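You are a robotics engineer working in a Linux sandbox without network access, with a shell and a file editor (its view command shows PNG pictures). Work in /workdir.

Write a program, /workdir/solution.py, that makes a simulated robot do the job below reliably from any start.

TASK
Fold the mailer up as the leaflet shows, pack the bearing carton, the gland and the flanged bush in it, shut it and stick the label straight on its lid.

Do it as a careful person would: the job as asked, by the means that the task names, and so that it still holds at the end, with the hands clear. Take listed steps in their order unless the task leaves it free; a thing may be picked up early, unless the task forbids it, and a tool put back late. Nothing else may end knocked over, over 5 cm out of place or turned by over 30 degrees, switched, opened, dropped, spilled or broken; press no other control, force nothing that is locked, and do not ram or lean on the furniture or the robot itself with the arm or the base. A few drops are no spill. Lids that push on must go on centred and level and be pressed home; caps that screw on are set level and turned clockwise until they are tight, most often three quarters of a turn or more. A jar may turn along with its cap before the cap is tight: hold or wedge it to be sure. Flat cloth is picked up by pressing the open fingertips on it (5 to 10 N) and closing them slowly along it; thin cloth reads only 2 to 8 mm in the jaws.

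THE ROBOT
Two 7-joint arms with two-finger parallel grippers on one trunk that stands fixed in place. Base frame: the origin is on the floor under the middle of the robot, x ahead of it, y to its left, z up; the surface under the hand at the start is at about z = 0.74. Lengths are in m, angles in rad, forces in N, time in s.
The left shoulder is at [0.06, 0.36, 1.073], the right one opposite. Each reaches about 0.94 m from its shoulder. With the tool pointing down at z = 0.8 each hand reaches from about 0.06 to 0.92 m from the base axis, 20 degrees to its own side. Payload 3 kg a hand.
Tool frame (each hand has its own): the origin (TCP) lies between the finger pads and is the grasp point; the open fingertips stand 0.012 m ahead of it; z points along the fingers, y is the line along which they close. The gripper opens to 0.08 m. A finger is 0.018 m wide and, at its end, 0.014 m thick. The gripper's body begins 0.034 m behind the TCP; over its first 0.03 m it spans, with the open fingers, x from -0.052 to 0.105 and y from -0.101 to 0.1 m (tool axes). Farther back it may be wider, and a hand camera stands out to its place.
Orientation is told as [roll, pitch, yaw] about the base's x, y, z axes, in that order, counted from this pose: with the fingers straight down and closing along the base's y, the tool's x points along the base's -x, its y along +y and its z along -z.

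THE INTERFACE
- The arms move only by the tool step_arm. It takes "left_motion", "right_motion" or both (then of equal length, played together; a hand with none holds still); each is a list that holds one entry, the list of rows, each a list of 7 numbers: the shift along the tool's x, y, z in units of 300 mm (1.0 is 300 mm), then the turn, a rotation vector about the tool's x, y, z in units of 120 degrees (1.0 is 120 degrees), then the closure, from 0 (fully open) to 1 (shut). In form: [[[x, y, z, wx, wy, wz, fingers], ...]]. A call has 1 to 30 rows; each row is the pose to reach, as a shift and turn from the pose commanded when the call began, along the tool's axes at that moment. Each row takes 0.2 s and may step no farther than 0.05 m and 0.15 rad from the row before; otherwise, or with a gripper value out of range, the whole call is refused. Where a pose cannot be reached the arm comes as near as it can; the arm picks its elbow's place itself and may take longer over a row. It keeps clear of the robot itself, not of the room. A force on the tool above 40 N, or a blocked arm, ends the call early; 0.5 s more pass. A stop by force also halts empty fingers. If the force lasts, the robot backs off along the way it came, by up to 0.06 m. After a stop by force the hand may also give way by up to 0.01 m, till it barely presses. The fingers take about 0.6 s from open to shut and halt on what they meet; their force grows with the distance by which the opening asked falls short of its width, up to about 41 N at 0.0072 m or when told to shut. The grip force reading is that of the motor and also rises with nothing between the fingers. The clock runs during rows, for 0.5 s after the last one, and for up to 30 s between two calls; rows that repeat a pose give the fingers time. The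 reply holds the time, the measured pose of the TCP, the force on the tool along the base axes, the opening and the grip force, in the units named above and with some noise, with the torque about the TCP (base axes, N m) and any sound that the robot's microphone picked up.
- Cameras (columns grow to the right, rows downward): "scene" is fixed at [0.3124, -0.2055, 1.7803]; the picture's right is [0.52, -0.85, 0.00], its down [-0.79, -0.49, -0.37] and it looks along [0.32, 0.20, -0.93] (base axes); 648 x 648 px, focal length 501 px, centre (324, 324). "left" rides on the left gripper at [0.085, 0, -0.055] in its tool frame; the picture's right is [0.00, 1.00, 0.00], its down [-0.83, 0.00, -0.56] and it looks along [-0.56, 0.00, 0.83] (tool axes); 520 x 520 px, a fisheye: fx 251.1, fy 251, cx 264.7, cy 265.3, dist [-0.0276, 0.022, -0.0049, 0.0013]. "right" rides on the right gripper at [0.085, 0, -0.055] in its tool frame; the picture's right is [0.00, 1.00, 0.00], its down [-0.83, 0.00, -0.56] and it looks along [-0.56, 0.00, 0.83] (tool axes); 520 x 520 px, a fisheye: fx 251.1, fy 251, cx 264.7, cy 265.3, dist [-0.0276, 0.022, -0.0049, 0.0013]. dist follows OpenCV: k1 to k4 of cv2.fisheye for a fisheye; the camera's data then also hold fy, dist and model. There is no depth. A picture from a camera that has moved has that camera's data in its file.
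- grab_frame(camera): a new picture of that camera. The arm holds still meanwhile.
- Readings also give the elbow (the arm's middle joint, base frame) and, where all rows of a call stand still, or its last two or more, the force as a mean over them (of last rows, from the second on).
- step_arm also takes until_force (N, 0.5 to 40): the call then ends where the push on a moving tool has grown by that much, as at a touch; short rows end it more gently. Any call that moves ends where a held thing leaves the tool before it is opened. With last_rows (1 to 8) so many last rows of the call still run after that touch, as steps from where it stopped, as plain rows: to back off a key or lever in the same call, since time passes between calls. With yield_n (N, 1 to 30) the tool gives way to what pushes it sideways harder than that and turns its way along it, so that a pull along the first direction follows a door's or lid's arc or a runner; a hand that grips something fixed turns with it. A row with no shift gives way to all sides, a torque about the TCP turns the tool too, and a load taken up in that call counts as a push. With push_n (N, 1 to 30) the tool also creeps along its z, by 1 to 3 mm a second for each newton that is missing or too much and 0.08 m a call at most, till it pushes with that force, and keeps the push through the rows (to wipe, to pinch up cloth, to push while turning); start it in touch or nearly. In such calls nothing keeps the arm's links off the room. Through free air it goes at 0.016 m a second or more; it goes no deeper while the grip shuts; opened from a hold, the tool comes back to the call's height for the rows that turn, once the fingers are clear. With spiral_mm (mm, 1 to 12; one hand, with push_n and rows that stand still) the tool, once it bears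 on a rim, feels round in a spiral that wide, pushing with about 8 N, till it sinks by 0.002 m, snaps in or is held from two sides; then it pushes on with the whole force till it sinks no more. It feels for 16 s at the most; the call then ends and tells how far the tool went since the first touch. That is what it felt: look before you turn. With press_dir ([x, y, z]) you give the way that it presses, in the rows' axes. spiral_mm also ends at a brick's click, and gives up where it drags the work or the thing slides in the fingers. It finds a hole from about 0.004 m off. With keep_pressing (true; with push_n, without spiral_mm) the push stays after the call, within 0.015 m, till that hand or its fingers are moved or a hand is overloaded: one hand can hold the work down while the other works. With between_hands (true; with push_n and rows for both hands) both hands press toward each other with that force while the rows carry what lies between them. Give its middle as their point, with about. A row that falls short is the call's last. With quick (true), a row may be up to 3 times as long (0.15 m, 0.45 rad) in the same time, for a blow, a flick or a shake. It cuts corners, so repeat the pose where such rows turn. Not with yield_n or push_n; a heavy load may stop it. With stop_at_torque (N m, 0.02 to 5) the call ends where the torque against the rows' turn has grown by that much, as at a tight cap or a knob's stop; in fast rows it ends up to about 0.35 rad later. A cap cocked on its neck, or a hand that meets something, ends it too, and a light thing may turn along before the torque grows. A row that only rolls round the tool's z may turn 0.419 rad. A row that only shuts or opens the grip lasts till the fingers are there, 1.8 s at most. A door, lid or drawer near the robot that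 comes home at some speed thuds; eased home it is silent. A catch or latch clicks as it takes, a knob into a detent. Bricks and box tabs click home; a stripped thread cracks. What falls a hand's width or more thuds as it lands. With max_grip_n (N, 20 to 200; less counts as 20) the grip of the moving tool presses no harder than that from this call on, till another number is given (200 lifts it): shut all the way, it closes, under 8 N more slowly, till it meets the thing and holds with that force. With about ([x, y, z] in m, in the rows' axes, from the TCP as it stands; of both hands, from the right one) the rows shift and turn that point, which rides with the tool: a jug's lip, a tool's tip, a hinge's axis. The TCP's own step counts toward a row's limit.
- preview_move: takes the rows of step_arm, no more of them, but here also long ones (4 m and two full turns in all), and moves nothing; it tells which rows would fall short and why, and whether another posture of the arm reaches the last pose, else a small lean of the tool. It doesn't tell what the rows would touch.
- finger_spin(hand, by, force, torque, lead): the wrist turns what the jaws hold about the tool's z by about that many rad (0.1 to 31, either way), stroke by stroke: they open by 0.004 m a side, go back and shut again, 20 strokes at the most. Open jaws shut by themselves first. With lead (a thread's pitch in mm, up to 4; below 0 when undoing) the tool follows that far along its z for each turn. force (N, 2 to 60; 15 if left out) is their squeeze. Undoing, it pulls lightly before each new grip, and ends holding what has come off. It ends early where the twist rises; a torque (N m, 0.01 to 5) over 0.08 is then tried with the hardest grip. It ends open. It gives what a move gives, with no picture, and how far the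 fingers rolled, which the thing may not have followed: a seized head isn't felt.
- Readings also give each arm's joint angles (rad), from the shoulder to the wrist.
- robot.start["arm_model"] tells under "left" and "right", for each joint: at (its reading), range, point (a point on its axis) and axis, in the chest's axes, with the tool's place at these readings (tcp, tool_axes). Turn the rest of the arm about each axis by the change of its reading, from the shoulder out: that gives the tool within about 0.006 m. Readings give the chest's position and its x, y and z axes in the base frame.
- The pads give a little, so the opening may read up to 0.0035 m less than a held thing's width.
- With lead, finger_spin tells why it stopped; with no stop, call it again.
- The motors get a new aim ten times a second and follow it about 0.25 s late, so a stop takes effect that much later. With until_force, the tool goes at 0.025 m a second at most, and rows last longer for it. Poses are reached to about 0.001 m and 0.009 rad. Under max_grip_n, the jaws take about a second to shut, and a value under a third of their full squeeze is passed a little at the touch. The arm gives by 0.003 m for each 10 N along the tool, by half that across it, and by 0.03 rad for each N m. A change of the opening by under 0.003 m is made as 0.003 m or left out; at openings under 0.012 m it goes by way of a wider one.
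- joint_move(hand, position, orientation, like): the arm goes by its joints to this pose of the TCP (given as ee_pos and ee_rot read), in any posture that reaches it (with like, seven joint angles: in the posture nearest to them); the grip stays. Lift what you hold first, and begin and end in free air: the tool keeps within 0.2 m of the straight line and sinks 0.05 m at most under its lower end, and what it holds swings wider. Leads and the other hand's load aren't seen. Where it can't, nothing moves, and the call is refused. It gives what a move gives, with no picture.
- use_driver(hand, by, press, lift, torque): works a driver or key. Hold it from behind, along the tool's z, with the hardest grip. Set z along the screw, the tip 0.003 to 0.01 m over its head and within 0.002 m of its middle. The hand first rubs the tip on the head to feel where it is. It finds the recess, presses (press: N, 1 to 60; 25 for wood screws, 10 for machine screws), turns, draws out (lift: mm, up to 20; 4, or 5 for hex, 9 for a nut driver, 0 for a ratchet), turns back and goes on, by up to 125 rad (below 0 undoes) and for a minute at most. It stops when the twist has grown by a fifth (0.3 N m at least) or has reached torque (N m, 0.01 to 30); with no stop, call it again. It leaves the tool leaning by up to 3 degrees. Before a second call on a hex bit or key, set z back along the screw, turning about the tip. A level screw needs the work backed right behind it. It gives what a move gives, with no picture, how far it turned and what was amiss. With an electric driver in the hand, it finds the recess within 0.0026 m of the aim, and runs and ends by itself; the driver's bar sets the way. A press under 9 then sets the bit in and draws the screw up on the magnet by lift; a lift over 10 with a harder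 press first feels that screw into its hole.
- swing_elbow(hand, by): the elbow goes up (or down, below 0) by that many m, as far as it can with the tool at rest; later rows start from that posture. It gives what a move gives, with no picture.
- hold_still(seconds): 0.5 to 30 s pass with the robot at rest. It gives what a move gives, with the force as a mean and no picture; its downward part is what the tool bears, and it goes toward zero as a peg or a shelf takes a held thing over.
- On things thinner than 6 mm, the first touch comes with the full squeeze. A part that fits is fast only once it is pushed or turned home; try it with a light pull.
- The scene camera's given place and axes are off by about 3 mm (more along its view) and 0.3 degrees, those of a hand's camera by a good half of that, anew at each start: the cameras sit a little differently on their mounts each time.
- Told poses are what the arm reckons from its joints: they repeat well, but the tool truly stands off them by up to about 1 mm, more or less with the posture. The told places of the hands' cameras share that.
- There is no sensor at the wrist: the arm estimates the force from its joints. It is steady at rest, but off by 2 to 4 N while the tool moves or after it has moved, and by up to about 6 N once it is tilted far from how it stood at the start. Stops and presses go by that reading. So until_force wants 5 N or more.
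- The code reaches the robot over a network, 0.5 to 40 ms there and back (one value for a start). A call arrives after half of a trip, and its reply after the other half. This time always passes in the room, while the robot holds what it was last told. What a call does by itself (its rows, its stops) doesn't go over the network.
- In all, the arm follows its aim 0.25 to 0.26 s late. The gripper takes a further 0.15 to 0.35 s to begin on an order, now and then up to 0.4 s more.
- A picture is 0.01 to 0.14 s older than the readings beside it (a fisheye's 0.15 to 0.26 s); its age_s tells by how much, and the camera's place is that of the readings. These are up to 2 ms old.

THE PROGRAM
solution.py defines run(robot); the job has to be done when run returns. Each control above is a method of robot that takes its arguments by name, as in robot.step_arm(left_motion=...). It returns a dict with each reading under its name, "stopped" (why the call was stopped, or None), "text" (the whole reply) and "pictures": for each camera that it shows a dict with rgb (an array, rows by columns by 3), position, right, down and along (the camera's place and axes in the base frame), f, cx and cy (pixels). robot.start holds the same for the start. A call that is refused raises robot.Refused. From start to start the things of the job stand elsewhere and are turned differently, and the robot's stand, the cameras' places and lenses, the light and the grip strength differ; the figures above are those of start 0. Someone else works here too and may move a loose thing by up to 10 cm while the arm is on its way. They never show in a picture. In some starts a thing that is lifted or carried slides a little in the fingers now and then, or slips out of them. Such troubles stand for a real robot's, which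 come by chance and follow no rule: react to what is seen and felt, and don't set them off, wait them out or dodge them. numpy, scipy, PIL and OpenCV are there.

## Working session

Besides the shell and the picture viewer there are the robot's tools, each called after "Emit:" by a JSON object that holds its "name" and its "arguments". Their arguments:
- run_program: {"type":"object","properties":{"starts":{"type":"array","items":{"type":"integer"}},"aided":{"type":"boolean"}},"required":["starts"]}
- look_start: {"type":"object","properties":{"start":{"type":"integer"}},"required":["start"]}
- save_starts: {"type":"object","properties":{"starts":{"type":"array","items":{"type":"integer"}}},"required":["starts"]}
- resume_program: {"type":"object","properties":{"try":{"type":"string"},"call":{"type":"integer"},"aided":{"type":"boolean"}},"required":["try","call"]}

Start 0 reads:
time: 0.0
left_ee_pos: [0.5428, 0.3066, 1.0769]
left_ee_rot: [0.0, 0.0, 0.0]
left_wrist_force: [0.0, 0.0, 0.0]
left_wrist_torque: [0.0, 0.0, 0.0]
left_finger_gap: 0.08
left_finger_force: 0.0
left_joint angles: [0.023, -0.188, 0.084, 2.267, 0.017, 1.063, 0.096]
left_elbow: [0.0809, 0.3532, 1.3991]
right_ee_pos: [0.6253, -0.2223, 1.0033]
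right_ee_rot: [0.0, -0.002, -0.002]
right_wrist_force: [0.0, 0.0, 0.0]
right_wrist_torque: [0.0, 0.0, 0.0]
right_finger_gap: 0.08
right_finger_force: 0.1
right_joint angles: [0.162, 0.171, 0.079, 2.032, -0.017, 0.937, 0.251]
right_elbow: [0.1919, -0.332, 1.37]
chest position: [0.0001, 0.0001, 1.0729]
chest axes: [[1.0, -0.0002, 0.0], [0.0002, 1.0, 0.0], [0.0, 0.0, 1.0]]
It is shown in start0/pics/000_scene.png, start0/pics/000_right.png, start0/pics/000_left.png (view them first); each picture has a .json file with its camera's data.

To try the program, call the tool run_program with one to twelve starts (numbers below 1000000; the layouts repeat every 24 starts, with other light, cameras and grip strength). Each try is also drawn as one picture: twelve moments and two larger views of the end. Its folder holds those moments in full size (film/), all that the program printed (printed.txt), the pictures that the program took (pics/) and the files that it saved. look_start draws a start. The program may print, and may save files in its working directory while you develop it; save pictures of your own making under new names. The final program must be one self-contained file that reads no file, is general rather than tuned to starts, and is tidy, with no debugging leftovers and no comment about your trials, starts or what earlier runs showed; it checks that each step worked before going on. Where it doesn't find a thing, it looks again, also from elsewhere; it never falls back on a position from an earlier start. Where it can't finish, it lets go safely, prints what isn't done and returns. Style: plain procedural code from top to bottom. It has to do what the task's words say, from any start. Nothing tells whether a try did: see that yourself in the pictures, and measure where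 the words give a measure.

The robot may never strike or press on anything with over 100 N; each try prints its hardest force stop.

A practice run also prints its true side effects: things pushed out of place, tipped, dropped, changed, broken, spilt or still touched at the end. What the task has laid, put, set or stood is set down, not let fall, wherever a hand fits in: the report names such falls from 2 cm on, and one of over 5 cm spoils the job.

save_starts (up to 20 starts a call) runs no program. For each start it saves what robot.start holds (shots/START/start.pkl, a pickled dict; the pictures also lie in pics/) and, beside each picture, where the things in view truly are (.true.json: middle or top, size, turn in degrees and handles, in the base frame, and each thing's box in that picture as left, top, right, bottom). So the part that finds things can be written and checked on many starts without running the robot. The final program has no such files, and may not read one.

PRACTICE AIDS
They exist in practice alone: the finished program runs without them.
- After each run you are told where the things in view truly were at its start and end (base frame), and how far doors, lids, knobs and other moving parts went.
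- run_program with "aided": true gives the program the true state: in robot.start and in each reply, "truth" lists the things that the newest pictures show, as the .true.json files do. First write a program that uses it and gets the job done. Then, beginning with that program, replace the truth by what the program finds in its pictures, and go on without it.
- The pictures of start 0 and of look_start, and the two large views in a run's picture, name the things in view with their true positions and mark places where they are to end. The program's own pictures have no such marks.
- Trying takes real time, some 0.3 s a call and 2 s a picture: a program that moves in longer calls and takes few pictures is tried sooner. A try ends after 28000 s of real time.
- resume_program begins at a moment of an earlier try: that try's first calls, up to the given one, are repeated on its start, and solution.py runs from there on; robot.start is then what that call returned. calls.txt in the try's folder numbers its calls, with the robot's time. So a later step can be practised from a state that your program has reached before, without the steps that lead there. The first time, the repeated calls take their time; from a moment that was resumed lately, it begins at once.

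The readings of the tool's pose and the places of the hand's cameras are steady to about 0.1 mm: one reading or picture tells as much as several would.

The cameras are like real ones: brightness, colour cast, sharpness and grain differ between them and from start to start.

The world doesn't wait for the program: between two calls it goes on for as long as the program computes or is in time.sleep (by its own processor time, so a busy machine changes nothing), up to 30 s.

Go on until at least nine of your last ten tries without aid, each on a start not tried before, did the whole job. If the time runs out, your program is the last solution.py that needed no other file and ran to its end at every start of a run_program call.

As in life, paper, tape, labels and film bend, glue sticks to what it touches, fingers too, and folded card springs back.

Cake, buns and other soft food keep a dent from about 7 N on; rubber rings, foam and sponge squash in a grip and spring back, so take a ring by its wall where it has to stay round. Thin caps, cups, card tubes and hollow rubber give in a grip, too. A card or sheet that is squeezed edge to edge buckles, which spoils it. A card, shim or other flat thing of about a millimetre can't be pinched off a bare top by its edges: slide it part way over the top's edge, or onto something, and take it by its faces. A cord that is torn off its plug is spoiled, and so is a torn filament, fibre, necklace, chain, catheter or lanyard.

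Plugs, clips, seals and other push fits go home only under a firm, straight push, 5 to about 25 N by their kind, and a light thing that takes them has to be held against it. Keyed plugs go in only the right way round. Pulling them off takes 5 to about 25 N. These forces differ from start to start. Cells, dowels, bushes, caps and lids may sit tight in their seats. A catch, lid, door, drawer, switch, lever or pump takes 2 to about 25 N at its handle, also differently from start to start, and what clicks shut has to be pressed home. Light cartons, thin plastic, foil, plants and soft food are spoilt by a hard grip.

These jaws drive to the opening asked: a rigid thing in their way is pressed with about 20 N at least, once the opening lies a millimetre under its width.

```bash
cd /workdir; ls -laR . | head -50; cat start0/pics/*.json; nproc; free -g; python3 -c "import cv2, scipy, numpy; print(cv2.__version__, scipy.__version__, numpy.__version__)"
```

```text
.:
total 16
drwxr-xr-x  4 agent agent 4096 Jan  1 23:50 .
drwxr-xr-x 22 root  root  4096 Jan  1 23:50 ..
drwxr-xr-x  2 agent agent 4096 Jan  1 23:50 pics
drwxr-xr-x  3 agent agent 4096 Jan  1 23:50 start0

./pics:
total 8
drwxr-xr-x 2 agent agent 4096 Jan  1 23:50 .
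drwxr-xr-x 4 agent agent 4096 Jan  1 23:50 ..

./start0:
total 12
drwxr-xr-x 3 agent agent 4096 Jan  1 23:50 .
drwxr-xr-x 4 agent agent 4096 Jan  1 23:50 ..
drwxr-xr-x 2 agent agent 4096 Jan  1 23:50 pics

./start0/pics:
total 1360
drwxr-xr-x 2 agent agent   4096 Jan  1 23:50 .
drwxr-xr-x 3 agent agent   4096 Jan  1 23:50 ..
-rw-r--r-- 1 agent agent    268 Jan  1  1970 000_left.json
-rw-r--r-- 1 agent agent 421287 Jan  1  1970 000_left.png
-rw-r--r-- 1 agent agent    273 Jan  1  1970 000_right.json
-rw-r--r-- 1 agent agent 363518 Jan  1  1970 000_right.png
-rw-r--r-- 1 agent agent    199 Jan  1  1970 000_scene.json
-rw-r--r-- 1 agent agent 583148 Jan  1  1970 000_scene.png
{"position": [0.458, 0.3066, 1.1321], "right": [0.0009, 1.0, 0.0006], "down": [0.827, -0.001, 0.5621], "along": [0.5621, 0.0001, -0.8271], "f": 251.1, "cx": 264.7, "cy": 265.3, "fy": 251.0, "dist": [-0.0276, 0.022, -0.0049, 0.0013], "model": "fisheye", "age_s": 0.183}{"position": [0.5401, -0.2221, 1.0588], "right": [0.0012, 1.0, 0.0007], "down": [0.8262, -0.0013, 0.5634], "along": [0.5634, -0.0002, -0.8262], "f": 251.1, "cx": 264.7, "cy": 265.3, "fy": 251.0, "dist": [-0.0276, 0.022, -0.0049, 0.0013], "model": "fisheye", "age_s": 0.227}{"position": [0.3124, -0.2055, 1.7803], "right": [0.5247, -0.8513, 0.0], "down": [-0.7896, -0.4866, -0.3738], "along": [0.3182, 0.1961, -0.9275], "f": 500.6, "cx": 324.0, "cy": 324.0, "age_s": 0.088}2
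               total        used        free      shared  buff/cache   available
Mem:               3           0           3           0           0           3
Swap:              0           0           0
4.12.0 1.16.1 2.3.5
```

View /workdir/start0/pics/000_scene.png

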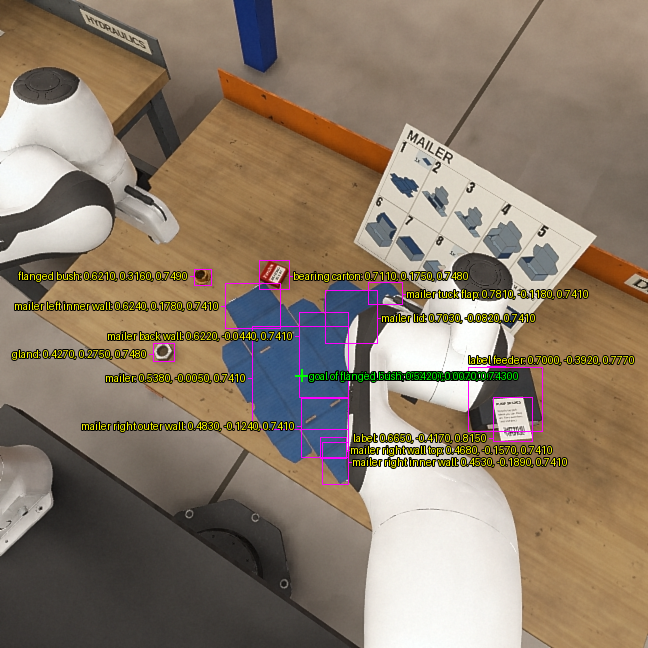

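View /workdir/start0/pics/000_right.png

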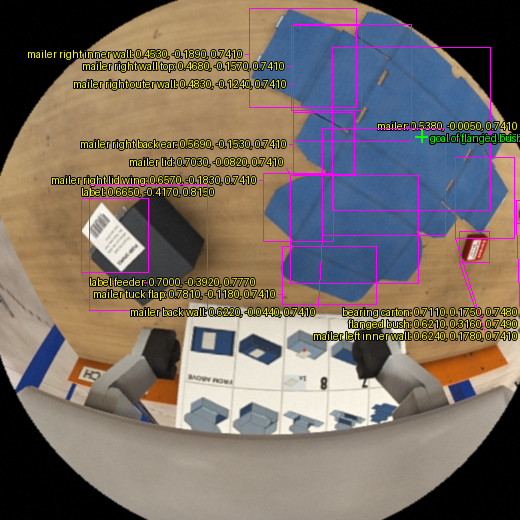

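View /workdir/start0/pics/000_left.png

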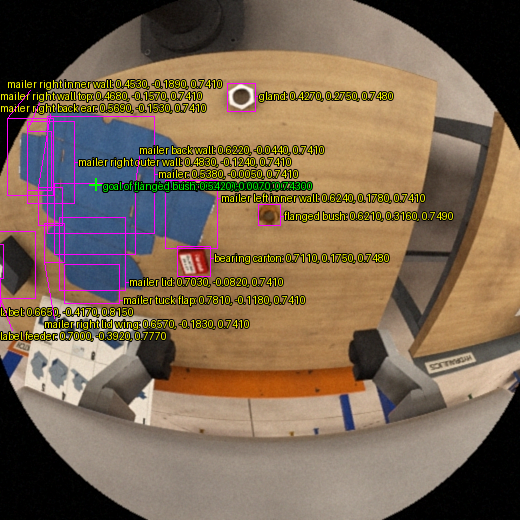

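Emit:
{"name": "save_starts", "arguments": {"starts": [0,1,2,3,4,5,6,7,8,9,10,11]}}

```text
shots/0: start.pkl, pics/000_scene.true.json, pics/000_right.true.json, pics/000_left.true.json
shots/1: start.pkl, pics/000_scene.true.json, pics/000_right.true.json, pics/000_left.true.json
shots/2: start.pkl, pics/000_scene.true.json, pics/000_right.true.json, pics/000_left.true.json
shots/3: start.pkl, pics/000_scene.true.json, pics/000_right.true.json, pics/000_left.true.json
shots/4: start.pkl, pics/000_scene.true.json, pics/000_right.true.json, pics/000_left.true.json
shots/5: start.pkl, pics/000_scene.true.json, pics/000_right.true.json, pics/000_left.true.json
shots/6: start.pkl, pics/000_scene.true.json, pics/000_right.true.json, pics/000_left.true.json
shots/7: start.pkl, pics/000_scene.true.json, pics/000_right.true.json, pics/000_left.true.json
shots/8: start.pkl, pics/000_scene.true.json, pics/000_right.true.json, pics/000_left.true.json
shots/9: start.pkl, pics/000_scene.true.json, pics/000_right.true.json, pics/000_left.true.json
shots/10: start.pkl, pics/000_scene.true.json, pics/000_right.true.json, pics/000_left.true.json
shots/11: start.pkl, pics/000_scene.true.json, pics/000_right.true.json, pics/000_left.true.json
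```

Emit:
{"name": "save_starts", "arguments": {"starts": [12,13,14,15,16,17,18,19,20,21,22,23]}}

```text
shots/12: start.pkl, pics/000_scene.true.json, pics/000_right.true.json, pics/000_left.true.json
shots/13: start.pkl, pics/000_scene.true.json, pics/000_right.true.json, pics/000_left.true.json
shots/14: start.pkl, pics/000_scene.true.json, pics/000_right.true.json, pics/000_left.true.json
shots/15: start.pkl, pics/000_scene.true.json, pics/000_right.true.json, pics/000_left.true.json
shots/16: start.pkl, pics/000_scene.true.json, pics/000_right.true.json, pics/000_left.true.json
shots/17: start.pkl, pics/000_scene.true.json, pics/000_right.true.json, pics/000_left.true.json
shots/18: start.pkl, pics/000_scene.true.json, pics/000_right.true.json, pics/000_left.true.json
shots/19: start.pkl, pics/000_scene.true.json, pics/000_right.true.json, pics/000_left.true.json
shots/20: start.pkl, pics/000_scene.true.json, pics/000_right.true.json, pics/000_left.true.json
shots/21: start.pkl, pics/000_scene.true.json, pics/000_right.true.json, pics/000_left.true.json
shots/22: start.pkl, pics/000_scene.true.json, pics/000_right.true.json, pics/000_left.true.json
shots/23: start.pkl, pics/000_scene.true.json, pics/000_right.true.json, pics/000_left.true.json
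```

```bash
cd /workdir; ls -R shots/0; cat shots/0/pics/000_scene.true.json; echo; python3 -c "
import pickle
d=pickle.load(open('shots/0/start.pkl','rb'))
for k,v in d.items():
    if k=='pictures':
        for c,p in v.items(): print(c,{a:(b.shape if a=='rgb' else b) for a,b in p.items()})
    else: print(k,v)
"
```

```text
shots/0:
pics
start.pkl

shots/0/pics:
000_left.json
000_left.png
000_left.true.json
000_right.json
000_right.png
000_right.true.json
000_scene.json
000_scene.png
000_scene.true.json
{"time_s": 0.0, "things": [{"name": "mailer", "centre": [0.538, -0.005, 0.741], "size": [0.196, 0.118, 0.003], "yaw": -115.0, "tilt": 0, "foot_top_z": [0.74, 0.743], "box": [252, 326, 348, 429]}, {"name": "bearing carton", "centre": [0.711, 0.175, 0.748], "size": [0.05, 0.05, 0.017], "yaw": 6.0, "tilt": 0, "foot_top_z": [0.74, 0.757], "box": [259, 260, 289, 289]}, {"name": "mailer inside", "top": [0.542, -0.007, 0.743], "size": [0.152, 0.091], "yaw": -115.0}, {"name": "gland", "centre": [0.427, 0.275, 0.748], "size": [0.036, 0.042, 0.016], "yaw": -87.0, "tilt": 0, "foot_top_z": [0.74, 0.756], "box": [153, 343, 174, 361]}, {"name": "flanged bush", "centre": [0.621, 0.316, 0.749], "size": [0.038, 0.038, 0.018], "yaw": 151.0, "tilt": 0, "foot_top_z": [0.74, 0.758], "box": [194, 269, 211, 285]}, {"name": "label", "centre": [0.665, -0.417, 0.815], "size": [0.06, 0.08, 0.0], "yaw": -54.0, "tilt": 0, "foot_top_z": [0.815, 0.816], "box": [493, 397, 532, 441]}, {"name": "mailer right lid wing", "centre": [0.657, -0.183, 0.741], "handles": [[0.657, -0.209, 0.741]], "moves": "turns", "axis": [-0.91, 0.42, 0.0], "pivot": [0.665, -0.16, 0.741], "now": 0.0, "shut_open": [90.0, 0.0]}, {"name": "mailer right back ear", "centre": [0.569, -0.153, 0.741], "handles": [[0.557, -0.17, 0.741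]], "moves": "turns", "axis": [-0.91, 0.42, 0.0], "pivot": [0.582, -0.13, 0.741], "now": 0.0, "shut_open": [90.0, 0.0]}, {"name": "label feeder", "centre": [0.7, -0.392, 0.777], "size": [0.12, 0.118, 0.075], "yaw": -54.0, "tilt": 0, "foot_top_z": [0.74, 0.815], "box": [468, 367, 542, 431]}, {"name": "mailer lid", "centre": [0.703, -0.082, 0.741], "moves": "turns", "axis": [-0.42, -0.91, 0.0], "pivot": [0.651, -0.057, 0.741], "now": -0.0, "shut_open": [90.0, 0.0], "box": [325, 290, 377, 343]}, {"name": "mailer right wall top", "centre": [0.468, -0.157, 0.741], "moves": "turns", "axis": [-0.91, 0.42, 0.0], "pivot": [0.47, -0.153, 0.741], "now": 0.0, "shut_open": [90.0, 0.0], "box": [320, 437, 346, 458]}, {"name": "mailer right outer wall", "centre": [0.483, -0.124, 0.741], "moves": "turns", "axis": [-0.91, 0.42, 0.0], "pivot": [0.497, -0.094, 0.741], "now": -0.0, "shut_open": [90.0, 0.0], "box": [301, 398, 348, 457]}, {"name": "mailer right inner wall", "centre": [0.453, -0.189, 0.741], "handles": [[0.443, -0.211, 0.741]], "moves": "turns", "axis": [-0.91, 0.42, 0.0], "pivot": [0.467, -0.159, 0.741], "now": 0.0, "shut_open": [90.0, 0.0], "box": [322, 442, 348, 484]}, {"name": "mailer back wall", "centre": [0.622, -0.044, 0.741], "moves": "turns", "axis": [-0.42, -0.91, 0.0], "pivot": [0.592, -0.03, 0.741], "now": -0.0, "shut_open": [90.0, 0.0], "box": [299, 312, 348, 397]}, {"name": "mailer tuck flap", "centre": [0.781, -0.118, 0.741], "handles": [[0.8, -0.127, 0.741]], "moves": "turns", "axis": [-0.42, -0.91, 0.0], "pivot": [0.755, -0.106, 0.741], "now": -0.0, "shut_open": [90.0, 0.0], "box": [368, 282, 402, 304]}, {"name": "mailer left inner wall", "centre": [0.624, 0.178, 0.741], "handles": [[0.634, 0.2, 0.741]], "moves": "turns", "axis": [0.91, -0.42, 0.0], "pivot": [0.61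, 0.149, 0.741], "now": 0.0, "shut_open": [90.0, 0.0], "box": [225, 283, 280, 328]}]}
stopped None
text time: 0.0
left_ee_pos: [0.5428, 0.3066, 1.0769]
left_ee_rot: [0.0, 0.0, 0.0]
left_wrist_force: [0.0, 0.0, 0.0]
left_wrist_torque: [0.0, 0.0, 0.0]
left_finger_gap: 0.08
left_finger_force: 0.0
left_joint angles: [0.023, -0.188, 0.084, 2.267, 0.017, 1.063, 0.096]
left_elbow: [0.0809, 0.3532, 1.3991]
right_ee_pos: [0.6253, -0.2223, 1.0033]
right_ee_rot: [0.0, -0.002, -0.002]
right_wrist_force: [0.0, 0.0, 0.0]
right_wrist_torque: [0.0, 0.0, 0.0]
right_finger_gap: 0.08
right_finger_force: 0.1
right_joint angles: [0.162, 0.171, 0.079, 2.032, -0.017, 0.937, 0.251]
right_elbow: [0.1919, -0.332, 1.37]
chest position: [0.0001, 0.0001, 1.0729]
chest axes: [[1.0, -0.0002, 0.0], [0.0002, 1.0, 0.0], [0.0, 0.0, 1.0]]
time 0.0
left_ee_pos [0.5428, 0.3066, 1.0769]
left_ee_rot [0.0, 0.0, 0.0]
left_wrist_force [0.0, 0.0, 0.0]
left_wrist_torque [0.0, 0.0, 0.0]
left_finger_gap 0.08
left_finger_force 0.0
left_joint angles [0.023, -0.188, 0.084, 2.267, 0.017, 1.063, 0.096]
left_elbow [0.0809, 0.3532, 1.3991]
right_ee_pos [0.6253, -0.2223, 1.0033]
right_ee_rot [0.0, -0.002, -0.002]
right_wrist_force [0.0, 0.0, 0.0]
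right_wrist_torque [0.0, 0.0, 0.0]
right_finger_gap 0.08
right_finger_force 0.1
right_joint angles [0.162, 0.171, 0.079, 2.032, -0.017, 0.937, 0.251]
right_elbow [0.1919, -0.332, 1.37]
chest position [0.0001, 0.0001, 1.0729]
chest axes [[1.0, -0.0002, 0.0], [0.0002, 1.0, 0.0], [0.0, 0.0, 1.0]]
scene {'position': array([ 0.3124, -0.2055,  1.7803]), 'right': array([ 0.5247, -0.8513,  0.    ]), 'down': array([-0.7896, -0.4866, -0.3738]), 'along': array([ 0.3182,  0.1961, -0.9275]), 'f': 500.6, 'cx': 324.0, 'cy': 324.0, 'age_s': 0.088, 'rgb': (648, 648, 3)}
right {'position': array([ 0.5401, -0.2221,  1.0588]), 'right': array([1.2e-03, 1.0e+00, 7.0e-04]), 'down': array([ 0.8262, -0.0013,  0.5634]), 'along': array([ 5.634e-01, -2.000e-04, -8.262e-01]), 'f': 251.1, 'cx': 264.7, 'cy': 265.3, 'fy': 251.0, 'dist': array([-0.0276,  0.022 , -0.0049,  0.0013]), 'model': 'fisheye', 'age_s': 0.227, 'rgb': (520, 520, 3)}
left {'position': array([0.458 , 0.3066, 1.1321]), 'right': array([9.e-04, 1.e+00, 6.e-04]), 'down': array([ 0.827 , -0.001 ,  0.5621]), 'along': array([ 5.621e-01,  1.000e-04, -8.271e-01]), 'f': 251.1, 'cx': 264.7, 'cy': 265.3, 'fy': 251.0, 'dist': array([-0.0276,  0.022 , -0.0049,  0.0013]), 'model': 'fisheye', 'age_s': 0.183, 'rgb': (520, 520, 3)}
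arm_model {'left': {'at': [0.02217, -0.1885, 0.08412, 2.26736, 0.01833, 1.06238, 0.09582], 'range': [[-2.86234, 2.86234], [-1.72788, 1.72788], [-2.86234, 2.86234], [0.10472, 3.03687], [-2.86234, 2.86234], [-0.57596, 3.12414], [-3.64774, 2.07694]], 'point': [[0.06, 0.36, 0.0], [0.06, 0.36, 0.0], [0.0008, 0.3613, 0.3104], [0.0814, 0.3526, 0.3258], [0.4551, 0.3151, 0.2108], [0.4551, 0.3151, 0.2108], [0.5426, 0.3067, 0.1038]], 'axis': [[0.0, 0.0, -1.0], [0.0221, 0.9998, 0.0], [0.1874, -0.0041, -0.9823], [0.1046, 0.9944, 0.0158], [-0.8694, 0.0837, 0.487], [0.0958, 0.9954, -0.0002], [0.0002, 0.0002, 1.0]], 'slides': [False, False, False, False, False, False, False], 'tcp': [0.5426, 0.3066, 0.0038], 'tool_axes': [[-1.0, 0.0002, 0.0002], [0.0002, 1.0, -0.0002], [-0.0002, -0.0002, -1.0]]}, 'right': {'at': [0.16249, 0.17139, 0.07941, 2.03174, -0.0171, 0.93794, 0.25203], 'range': [[-2.86234, 2.86234], [-1.72788, 1.72788], [-2.86234, 2.86234], [0.10472, 3.03687], [-2.86234, 2.86234], [-0.57596, 3.12414], [-3.64774, 2.07694]], 'point': [[0.06, -0.36, 0.0], [0.06, -0.36, 0.0], [0.1132, -0.3513, 0.3114], [0.1921, -0.3317, 0.2974], [0.5398, -0.2441, 0.1372], [0.5398, -0.2441, 0.1372], [0.6252, -0.2222, 0.0303]], 'axis': [[0.0, 0.0, 1.0], [-0.1618, 0.9868, 0.0], [0.1683, 0.0276, 0.9854], [-0.2384, 0.9711, 0.0135], [0.7818, 0.2002, -0.5905], [-0.2483, 0.9687, -0.0003], [0.0012, 0.0, -1.0]], 'slides': [False, False, False, False, False, False, False], 'tcp': [0.6253, -0.2223, -0.0697], 'tool_axes': [[-1.0, 0.0011, -0.0012], [0.0011, 1.0, 0.0], [0.0012, 0.0, -1.0]]}}
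```

```bash
cd /workdir; mkdir -p dev; cat > dev/montage.py <<'E'
import sys, numpy as np
from PIL import Image, ImageDraw
def montage(files, out, cols=3, size=None, crop=None):
    ims=[Image.open(f).convert('RGB') for f in files]
    if crop: ims=[i.crop(crop) for i in ims]
    if size: ims=[i.resize((size,int(size*i.size[1]/i.size[0])),Image.LANCZOS) for i in ims]
    w=max(i.size[0] for i in ims);h=max(i.size[1] for i in ims)
    rows=(len(ims)+cols-1)//cols
    M=Image.new('RGB',(w*cols,h*rows))
    for k,i in enumerate(ims):
        d=ImageDraw.Draw(i); d.text((3,3),'/'.join(files[k].split('/')[-3:]),fill=(255,255,0))
        M.paste(i,((k%cols)*w,(k//cols)*h))
    M.save(out)
if __name__=='__main__':
    montage(sys.argv[4:],sys.argv[1],int(sys.argv[2]),int(sys.argv[3]))
E
python3 dev/montage.py dev/m.png 4 450 shots/{0,1,2,3,4,5,6,7,8,9,10,11}/pics/000_scene.png
python3 dev/montage.py dev/m2.png 4 450 shots/{12,13,14,15,16,17,18,19,20,21,22,23}/pics/000_scene.png
python3 - <<'E'
import json,pickle
for s in range(24):
    T={}
    for c in ['scene','left','right']:
        for t in json.load(open(f'shots/{s}/pics/000_{c}.true.json'))['things']: T[t['name']]=t
    d=pickle.load(open(f'shots/{s}/start.pkl','rb'))
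    print(s, d['left_ee_pos'], d['right_ee_pos'], d['pictures']['scene']['position'], d['chest position'])
    for n in ['mailer','bearing carton','gland','flanged bush','label','label feeder']:
        if n in T: print('   ',n,T[n]['centre'],T[n]['size'],T[n]['yaw'],T[n]['foot_top_z'])
    print('    others',[n for n in T if not n.startswith('mailer') and n not in ['bearing carton','gland','flanged bush','label','label feeder']])
E
```

```text
0 [0.5428, 0.3066, 1.0769] [0.6253, -0.2223, 1.0033] [ 0.3124 -0.2055  1.7803] [0.0001, 0.0001, 1.0729]
    mailer [0.538, -0.005, 0.741] [0.196, 0.118, 0.003] -115.0 [0.74, 0.743]
    bearing carton [0.711, 0.175, 0.748] [0.05, 0.05, 0.017] 6.0 [0.74, 0.757]
    gland [0.427, 0.275, 0.748] [0.036, 0.042, 0.016] -87.0 [0.74, 0.756]
    flanged bush [0.621, 0.316, 0.749] [0.038, 0.038, 0.018] 151.0 [0.74, 0.758]
    label [0.665, -0.417, 0.815] [0.06, 0.08, 0.0] -54.0 [0.815, 0.816]
    label feeder [0.7, -0.392, 0.777] [0.12, 0.118, 0.075] -54.0 [0.74, 0.815]
    others []
1 [0.5373, 0.1649, 1.0715] [0.4266, -0.2926, 1.0224] [0.247  0.2104 2.1277] [0.0001, -0.0, 1.073]
    mailer [0.579, -0.236, 0.741] [0.196, 0.118, 0.003] -8.0 [0.74, 0.743]
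    bearing carton [0.45, 0.166, 0.748] [0.05, 0.05, 0.017] -34.0 [0.74, 0.757]
    gland [0.652, 0.284, 0.748] [0.036, 0.042, 0.016] 131.0 [0.74, 0.756]
    flanged bush [0.396, 0.071, 0.749] [0.038, 0.038, 0.018] 149.0 [0.74, 0.758]
    label [0.435, -0.415, 0.815] [0.06, 0.08, 0.0] -119.0 [0.815, 0.816]
    label feeder [0.473, -0.436, 0.777] [0.12, 0.118, 0.075] -119.0 [0.74, 0.815]
    others []
2 [0.4345, 0.3411, 1.0191] [0.48, -0.0693, 1.047] [0.2615 0.0279 1.7116] [0.0001, 0.0, 1.073]
    mailer [0.526, 0.071, 0.741] [0.196, 0.118, 0.003] -106.0 [0.74, 0.743]
    bearing carton [0.702, 0.279, 0.748] [0.05, 0.05, 0.017] 161.0 [0.74, 0.757]
    gland [0.41, 0.23, 0.748] [0.036, 0.042, 0.016] 16.0 [0.74, 0.756]
    flanged bush [0.549, 0.328, 0.749] [0.038, 0.038, 0.018] 136.0 [0.74, 0.758]
    label [0.701, -0.293, 0.815] [0.06, 0.08, 0.0] -100.0 [0.815, 0.816]
    others []
3 [0.5064, 0.2412, 1.0661] [0.5036, -0.1177, 0.9828] [ 0.2588 -0.0567  1.8328] [-0.0, -0.0001, 1.0729]
    mailer [0.42, -0.025, 0.741] [0.196, 0.118, 0.003] -78.0 [0.74, 0.743]
    bearing carton [0.372, 0.286, 0.748] [0.05, 0.05, 0.017] 179.0 [0.74, 0.757]
    gland [0.671, 0.185, 0.748] [0.036, 0.042, 0.016] 23.0 [0.74, 0.756]
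    flanged bush [0.461, 0.268, 0.749] [0.038, 0.038, 0.018] -13.0 [0.74, 0.758]
    label [0.624, -0.402, 0.815] [0.06, 0.08, 0.0] -85.0 [0.815, 0.816]
    others []
4 [0.6221, 0.2048, 0.9833] [0.4761, -0.2698, 1.0175] [ 0.3309 -0.0762  1.7971] [0.0001, 0.0001, 1.0731]
    mailer [0.451, -0.084, 0.741] [0.196, 0.118, 0.003] -91.0 [0.74, 0.743]
    bearing carton [0.571, 0.138, 0.748] [0.05, 0.05, 0.017] 106.0 [0.74, 0.757]
    gland [0.397, 0.25, 0.748] [0.036, 0.042, 0.016] 152.0 [0.74, 0.756]
    flanged bush [0.311, 0.153, 0.749] [0.038, 0.038, 0.018] 173.0 [0.74, 0.758]
    label [0.534, -0.365, 0.815] [0.06, 0.08, 0.0] -95.0 [0.815, 0.816]
    label feeder [0.576, -0.369, 0.777] [0.12, 0.118, 0.075] -95.0 [0.74, 0.815]
    others []
5 [0.5502, 0.2351, 1.0633] [0.5455, -0.1261, 1.0359] [-0.1198 -0.8327  2.2004] [-0.0001, -0.0001, 1.0732]
    mailer [0.602, -0.041, 0.742] [0.196, 0.118, 0.003] 98.0 [0.74, 0.743]
    bearing carton [0.725, 0.402, 0.748] [0.05, 0.05, 0.017] 92.0 [0.74, 0.757]
    gland [0.616, 0.238, 0.748] [0.036, 0.042, 0.016] -158.0 [0.74, 0.756]
    flanged bush [0.48, 0.274, 0.749] [0.038, 0.038, 0.018] -9.0 [0.74, 0.758]
    label [0.556, -0.374, 0.815] [0.06, 0.08, 0.0] -63.0 [0.815, 0.816]
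    others []
6 [0.5229, 0.3161, 1.0073] [0.6171, -0.1278, 1.0034] [0.1369 0.074  2.1229] [0.0, -0.0001, 1.0729]
    mailer [0.609, -0.037, 0.741] [0.196, 0.118, 0.003] -23.0 [0.74, 0.743]
    bearing carton [0.514, 0.452, 0.748] [0.05, 0.05, 0.017] -117.0 [0.74, 0.757]
    gland [0.642, 0.343, 0.748] [0.036, 0.042, 0.016] -142.0 [0.74, 0.756]
    flanged bush [0.501, 0.258, 0.749] [0.038, 0.038, 0.018] -94.0 [0.74, 0.758]
    label [0.665, -0.33, 0.815] [0.06, 0.08, 0.0] -58.0 [0.815, 0.816]
    label feeder [0.702, -0.307, 0.777] [0.12, 0.118, 0.075] -58.0 [0.74, 0.815]
    others []
7 [0.5517, 0.2725, 1.0455] [0.6126, -0.104, 1.0829] [ 0.0901 -0.6647  1.4617] [0.0001, -0.0002, 1.073]
    mailer [0.478, 0.029, 0.741] [0.196, 0.118, 0.003] -155.0 [0.74, 0.743]
    bearing carton [0.515, 0.269, 0.748] [0.05, 0.05, 0.017] 4.0 [0.74, 0.757]
    gland [0.583, 0.348, 0.748] [0.036, 0.042, 0.016] -145.0 [0.74, 0.756]
    flanged bush [0.41, 0.2, 0.749] [0.038, 0.038, 0.018] 53.0 [0.74, 0.758]
    label [0.452, -0.41, 0.815] [0.06, 0.08, 0.0] -89.0 [0.815, 0.816]
    others []
8 [0.569, 0.3704, 0.9891] [0.5247, -0.1292, 1.0846] [ 0.1406 -0.0561  2.1529] [0.0002, 0.0, 1.0729]
    mailer [0.374, -0.058, 0.741] [0.196, 0.118, 0.003] -84.0 [0.74, 0.743]
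    bearing carton [0.39, 0.258, 0.748] [0.05, 0.05, 0.017] -103.0 [0.74, 0.757]
    gland [0.36, 0.349, 0.748] [0.036, 0.042, 0.016] -136.0 [0.74, 0.756]
    flanged bush [0.485, 0.229, 0.749] [0.038, 0.038, 0.018] -106.0 [0.74, 0.758]
    label [0.595, -0.417, 0.815] [0.06, 0.08, 0.0] -64.0 [0.815, 0.816]
    others []
9 [0.4485, 0.3022, 0.9854] [0.507, -0.0858, 1.0219] [-0.0167  0.1122  2.127 ] [0.0, 0.0001, 1.0731]
    mailer [0.34, -0.046, 0.741] [0.196, 0.118, 0.003] -76.0 [0.74, 0.743]
    bearing carton [0.287, 0.299, 0.748] [0.05, 0.05, 0.017] -15.0 [0.74, 0.757]
    gland [0.597, 0.372, 0.748] [0.036, 0.042, 0.016] -167.0 [0.74, 0.756]
    flanged bush [0.483, 0.295, 0.749] [0.038, 0.038, 0.018] 106.0 [0.74, 0.758]
    label [0.374, -0.368, 0.815] [0.06, 0.08, 0.0] -79.0 [0.815, 0.816]
    others []
10 [0.4306, 0.3261, 1.0491] [0.4836, -0.0394, 1.0417] [0.4293 0.3374 1.8153] [0.0001, -0.0, 1.0728]
    mailer [0.598, 0.052, 0.741] [0.196, 0.118, 0.003] 69.0 [0.74, 0.743]
    bearing carton [0.684, 0.399, 0.748] [0.05, 0.05, 0.017] 123.0 [0.74, 0.757]
    gland [0.498, 0.497, 0.748] [0.036, 0.042, 0.016] 115.0 [0.74, 0.756]
    flanged bush [0.555, 0.431, 0.749] [0.038, 0.038, 0.018] 17.0 [0.74, 0.758]
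    label [0.513, -0.318, 0.815] [0.06, 0.08, 0.0] -64.0 [0.815, 0.816]
    others []
11 [0.5589, 0.3171, 1.0449] [0.6522, -0.1654, 1.055] [0.4787 0.0592 1.861 ] [0.0001, 0.0, 1.073]
    mailer [0.63, 0.079, 0.741] [0.196, 0.118, 0.003] -158.0 [0.74, 0.743]
    bearing carton [0.641, 0.389, 0.748] [0.05, 0.05, 0.017] 103.0 [0.74, 0.757]
    gland [0.74, 0.455, 0.748] [0.036, 0.042, 0.016] -9.0 [0.74, 0.756]
    flanged bush [0.471, 0.231, 0.749] [0.038, 0.038, 0.018] -69.0 [0.74, 0.758]
    label [0.754, -0.337, 0.815] [0.06, 0.08, 0.0] -115.0 [0.815, 0.816]
    label feeder [0.793, -0.355, 0.777] [0.12, 0.118, 0.075] -115.0 [0.74, 0.815]
    others []
12 [0.6397, 0.2494, 1.0497] [0.5126, -0.1578, 1.057] [ 0.5295 -0.3327  1.7955] [-0.0001, 0.0001, 1.073]
    mailer [0.598, -0.088, 0.741] [0.196, 0.118, 0.003] 118.0 [0.74, 0.743]
    bearing carton [0.499, 0.232, 0.748] [0.05, 0.05, 0.017] -119.0 [0.74, 0.757]
    gland [0.769, 0.194, 0.748] [0.036, 0.042, 0.016] 0.0 [0.74, 0.756]
    flanged bush [0.595, 0.238, 0.749] [0.038, 0.038, 0.018] 178.0 [0.74, 0.758]
    label [0.578, -0.388, 0.815] [0.06, 0.08, 0.0] -89.0 [0.815, 0.816]
    others []
13 [0.6003, 0.3232, 1.0784] [0.5022, -0.2329, 1.0439] [0.3599 0.0498 1.7571] [-0.0001, 0.0002, 1.0731]
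    mailer [0.656, -0.03, 0.741] [0.196, 0.118, 0.003] 103.0 [0.74, 0.743]
    bearing carton [0.675, 0.232, 0.748] [0.05, 0.05, 0.017] -10.0 [0.74, 0.757]
    gland [0.362, 0.15, 0.748] [0.036, 0.042, 0.016] -108.0 [0.74, 0.756]
    flanged bush [0.527, 0.195, 0.749] [0.038, 0.038, 0.018] 92.0 [0.74, 0.758]
    label [0.59, -0.396, 0.815] [0.06, 0.08, 0.0] -125.0 [0.815, 0.816]
    label feeder [0.625, -0.421, 0.777] [0.12, 0.118, 0.075] -125.0 [0.74, 0.815]
    others []
14 [0.5411, 0.3037, 1.0486] [0.6668, -0.2026, 1.0534] [ 0.0952 -0.0674  1.7857] [-0.0001, 0.0002, 1.0729]
    mailer [0.391, -0.04, 0.741] [0.196, 0.118, 0.003] -118.0 [0.74, 0.743]
    bearing carton [0.552, 0.185, 0.748] [0.05, 0.05, 0.017] -77.0 [0.74, 0.757]
    gland [0.311, 0.123, 0.748] [0.036, 0.042, 0.016] 106.0 [0.74, 0.756]
    flanged bush [0.355, 0.292, 0.749] [0.038, 0.038, 0.018] -26.0 [0.74, 0.758]
    label [0.611, -0.402, 0.815] [0.06, 0.08, 0.0] -122.0 [0.815, 0.816]
    label feeder [0.647, -0.425, 0.777] [0.12, 0.118, 0.075] -122.0 [0.74, 0.815]
    others ['leaflet']
15 [0.5114, 0.1307, 0.9994] [0.4752, -0.2415, 1.0399] [ 0.4845 -0.4503  1.8373] [0.0001, -0.0, 1.073]
    mailer [0.616, -0.158, 0.741] [0.196, 0.118, 0.003] -120.0 [0.74, 0.743]
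    bearing carton [0.627, 0.274, 0.748] [0.05, 0.05, 0.017] -152.0 [0.74, 0.757]
    gland [0.492, 0.073, 0.748] [0.036, 0.042, 0.016] -59.0 [0.74, 0.756]
    flanged bush [0.495, 0.246, 0.749] [0.038, 0.038, 0.018] -118.0 [0.74, 0.758]
    label [0.556, -0.551, 0.815] [0.06, 0.08, 0.0] -108.0 [0.815, 0.816]
    others []
16 [0.5945, 0.3199, 1.0021] [0.6071, -0.1485, 1.083] [ 0.2586 -0.0145  1.7405] [-0.0001, 0.0, 1.0729]
    mailer [0.585, 0.023, 0.741] [0.196, 0.118, 0.003] -166.0 [0.74, 0.743]
    bearing carton [0.529, 0.24, 0.748] [0.05, 0.05, 0.017] -71.0 [0.74, 0.757]
    gland [0.585, 0.338, 0.748] [0.036, 0.042, 0.016] 93.0 [0.74, 0.756]
    flanged bush [0.632, 0.193, 0.749] [0.038, 0.038, 0.018] -24.0 [0.74, 0.758]
    label [0.664, -0.382, 0.815] [0.06, 0.08, 0.0] -69.0 [0.815, 0.816]
    others []
17 [0.4994, 0.3942, 1.0486] [0.6098, -0.1494, 1.0241] [3.7530e-01 1.2000e-03 1.8601e+00] [-0.0001, -0.0, 1.0728]
    mailer [0.562, 0.043, 0.741] [0.196, 0.118, 0.003] 65.0 [0.74, 0.743]
    bearing carton [0.637, 0.348, 0.748] [0.05, 0.05, 0.017] -13.0 [0.74, 0.757]
    gland [0.537, 0.324, 0.748] [0.036, 0.042, 0.016] 132.0 [0.74, 0.756]
    flanged bush [0.425, 0.409, 0.749] [0.038, 0.038, 0.018] -149.0 [0.74, 0.758]
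    label [0.55, -0.332, 0.815] [0.06, 0.08, 0.0] -100.0 [0.815, 0.816]
    label feeder [0.592, -0.339, 0.777] [0.12, 0.118, 0.075] -100.0 [0.74, 0.815]
    others []
18 [0.5189, 0.204, 1.0002] [0.5828, -0.2749, 0.9954] [ 0.4897 -0.2314  1.7883] [0.0002, 0.0001, 1.073]
    mailer [0.572, -0.097, 0.742] [0.196, 0.118, 0.003] -120.0 [0.74, 0.743]
    bearing carton [0.484, 0.208, 0.748] [0.05, 0.05, 0.017] -147.0 [0.74, 0.757]
    gland [0.696, 0.124, 0.748] [0.036, 0.042, 0.016] -111.0 [0.74, 0.756]
    flanged bush [0.722, 0.314, 0.749] [0.038, 0.038, 0.018] -63.0 [0.74, 0.758]
    label [0.652, -0.385, 0.815] [0.06, 0.08, 0.0] -114.0 [0.815, 0.816]
    label feeder [0.691, -0.403, 0.777] [0.12, 0.118, 0.075] -114.0 [0.74, 0.815]
    others []
19 [0.5627, 0.1987, 0.9892] [0.4842, -0.2686, 1.0624] [ 0.299  -0.099   1.8924] [-0.0, 0.0001, 1.0731]
    mailer [0.47, -0.128, 0.741] [0.196, 0.118, 0.003] -120.0 [0.74, 0.743]
    bearing carton [0.584, 0.121, 0.748] [0.05, 0.05, 0.017] -116.0 [0.74, 0.757]
    gland [0.633, 0.205, 0.748] [0.036, 0.042, 0.016] -59.0 [0.74, 0.756]
    flanged bush [0.646, 0.306, 0.749] [0.038, 0.038, 0.018] -64.0 [0.74, 0.758]
    label [0.406, -0.497, 0.815] [0.06, 0.08, 0.0] -77.0 [0.815, 0.816]
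    others []
20 [0.5888, 0.3746, 0.9759] [0.6388, -0.1905, 0.9988] [0.2267 0.1175 1.7209] [0.0001, 0.0001, 1.073]
    mailer [0.426, 0.038, 0.741] [0.196, 0.118, 0.003] -83.0 [0.74, 0.743]
    bearing carton [0.613, 0.299, 0.748] [0.05, 0.05, 0.017] -71.0 [0.74, 0.757]
    gland [0.432, 0.329, 0.748] [0.036, 0.042, 0.016] 111.0 [0.74, 0.756]
    flanged bush [0.533, 0.237, 0.749] [0.038, 0.038, 0.018] 59.0 [0.74, 0.758]
    label [0.569, -0.331, 0.815] [0.06, 0.08, 0.0] -104.0 [0.815, 0.816]
    label feeder [0.611, -0.342, 0.777] [0.12, 0.118, 0.075] -104.0 [0.74, 0.815]
    others ['leaflet']
21 [0.6055, 0.3331, 0.9822] [0.6249, -0.2836, 1.0736] [0.2575 0.0868 1.7695] [0.0, -0.0001, 1.0729]
    mailer [0.511, -0.079, 0.741] [0.196, 0.118, 0.003] 135.0 [0.74, 0.743]
    bearing carton [0.694, 0.255, 0.748] [0.05, 0.05, 0.017] 66.0 [0.74, 0.757]
    gland [0.548, 0.243, 0.748] [0.036, 0.042, 0.016] 74.0 [0.74, 0.756]
    flanged bush [0.426, 0.223, 0.749] [0.038, 0.038, 0.018] 25.0 [0.74, 0.758]
    label [0.586, -0.44, 0.815] [0.06, 0.08, 0.0] -93.0 [0.815, 0.816]
    label feeder [0.629, -0.442, 0.777] [0.12, 0.118, 0.075] -93.0 [0.74, 0.815]
    others []
22 [0.5607, 0.3114, 1.0293] [0.4057, -0.0626, 1.0671] [ 0.5269 -0.1388  1.8197] [0.0001, 0.0001, 1.073]
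    mailer [0.638, 0.017, 0.741] [0.196, 0.118, 0.003] 151.0 [0.74, 0.743]
    bearing carton [0.753, 0.386, 0.748] [0.05, 0.05, 0.017] -136.0 [0.74, 0.757]
    gland [0.579, 0.36, 0.748] [0.036, 0.042, 0.016] -62.0 [0.74, 0.756]
    flanged bush [0.793, 0.296, 0.749] [0.038, 0.038, 0.018] 170.0 [0.74, 0.758]
    label [0.728, -0.354, 0.815] [0.06, 0.08, 0.0] -82.0 [0.815, 0.816]
    others []
23 [0.6778, 0.1654, 1.0681] [0.4757, -0.3555, 0.9899] [ 0.308  -0.2479  1.883 ] [-0.0, -0.0001, 1.073]
    mailer [0.43, -0.171, 0.741] [0.196, 0.118, 0.003] -68.0 [0.74, 0.743]
    bearing carton [0.467, 0.119, 0.748] [0.05, 0.05, 0.017] 156.0 [0.74, 0.757]
    gland [0.359, 0.158, 0.748] [0.036, 0.042, 0.016] -62.0 [0.74, 0.756]
    flanged bush [0.305, 0.226, 0.749] [0.038, 0.038, 0.018] -11.0 [0.74, 0.758]
    label [0.497, -0.522, 0.815] [0.06, 0.08, 0.0] -87.0 [0.815, 0.816]
    label feeder [0.539, -0.519, 0.777] [0.12, 0.118, 0.075] -87.0 [0.74, 0.815]
    others []
```

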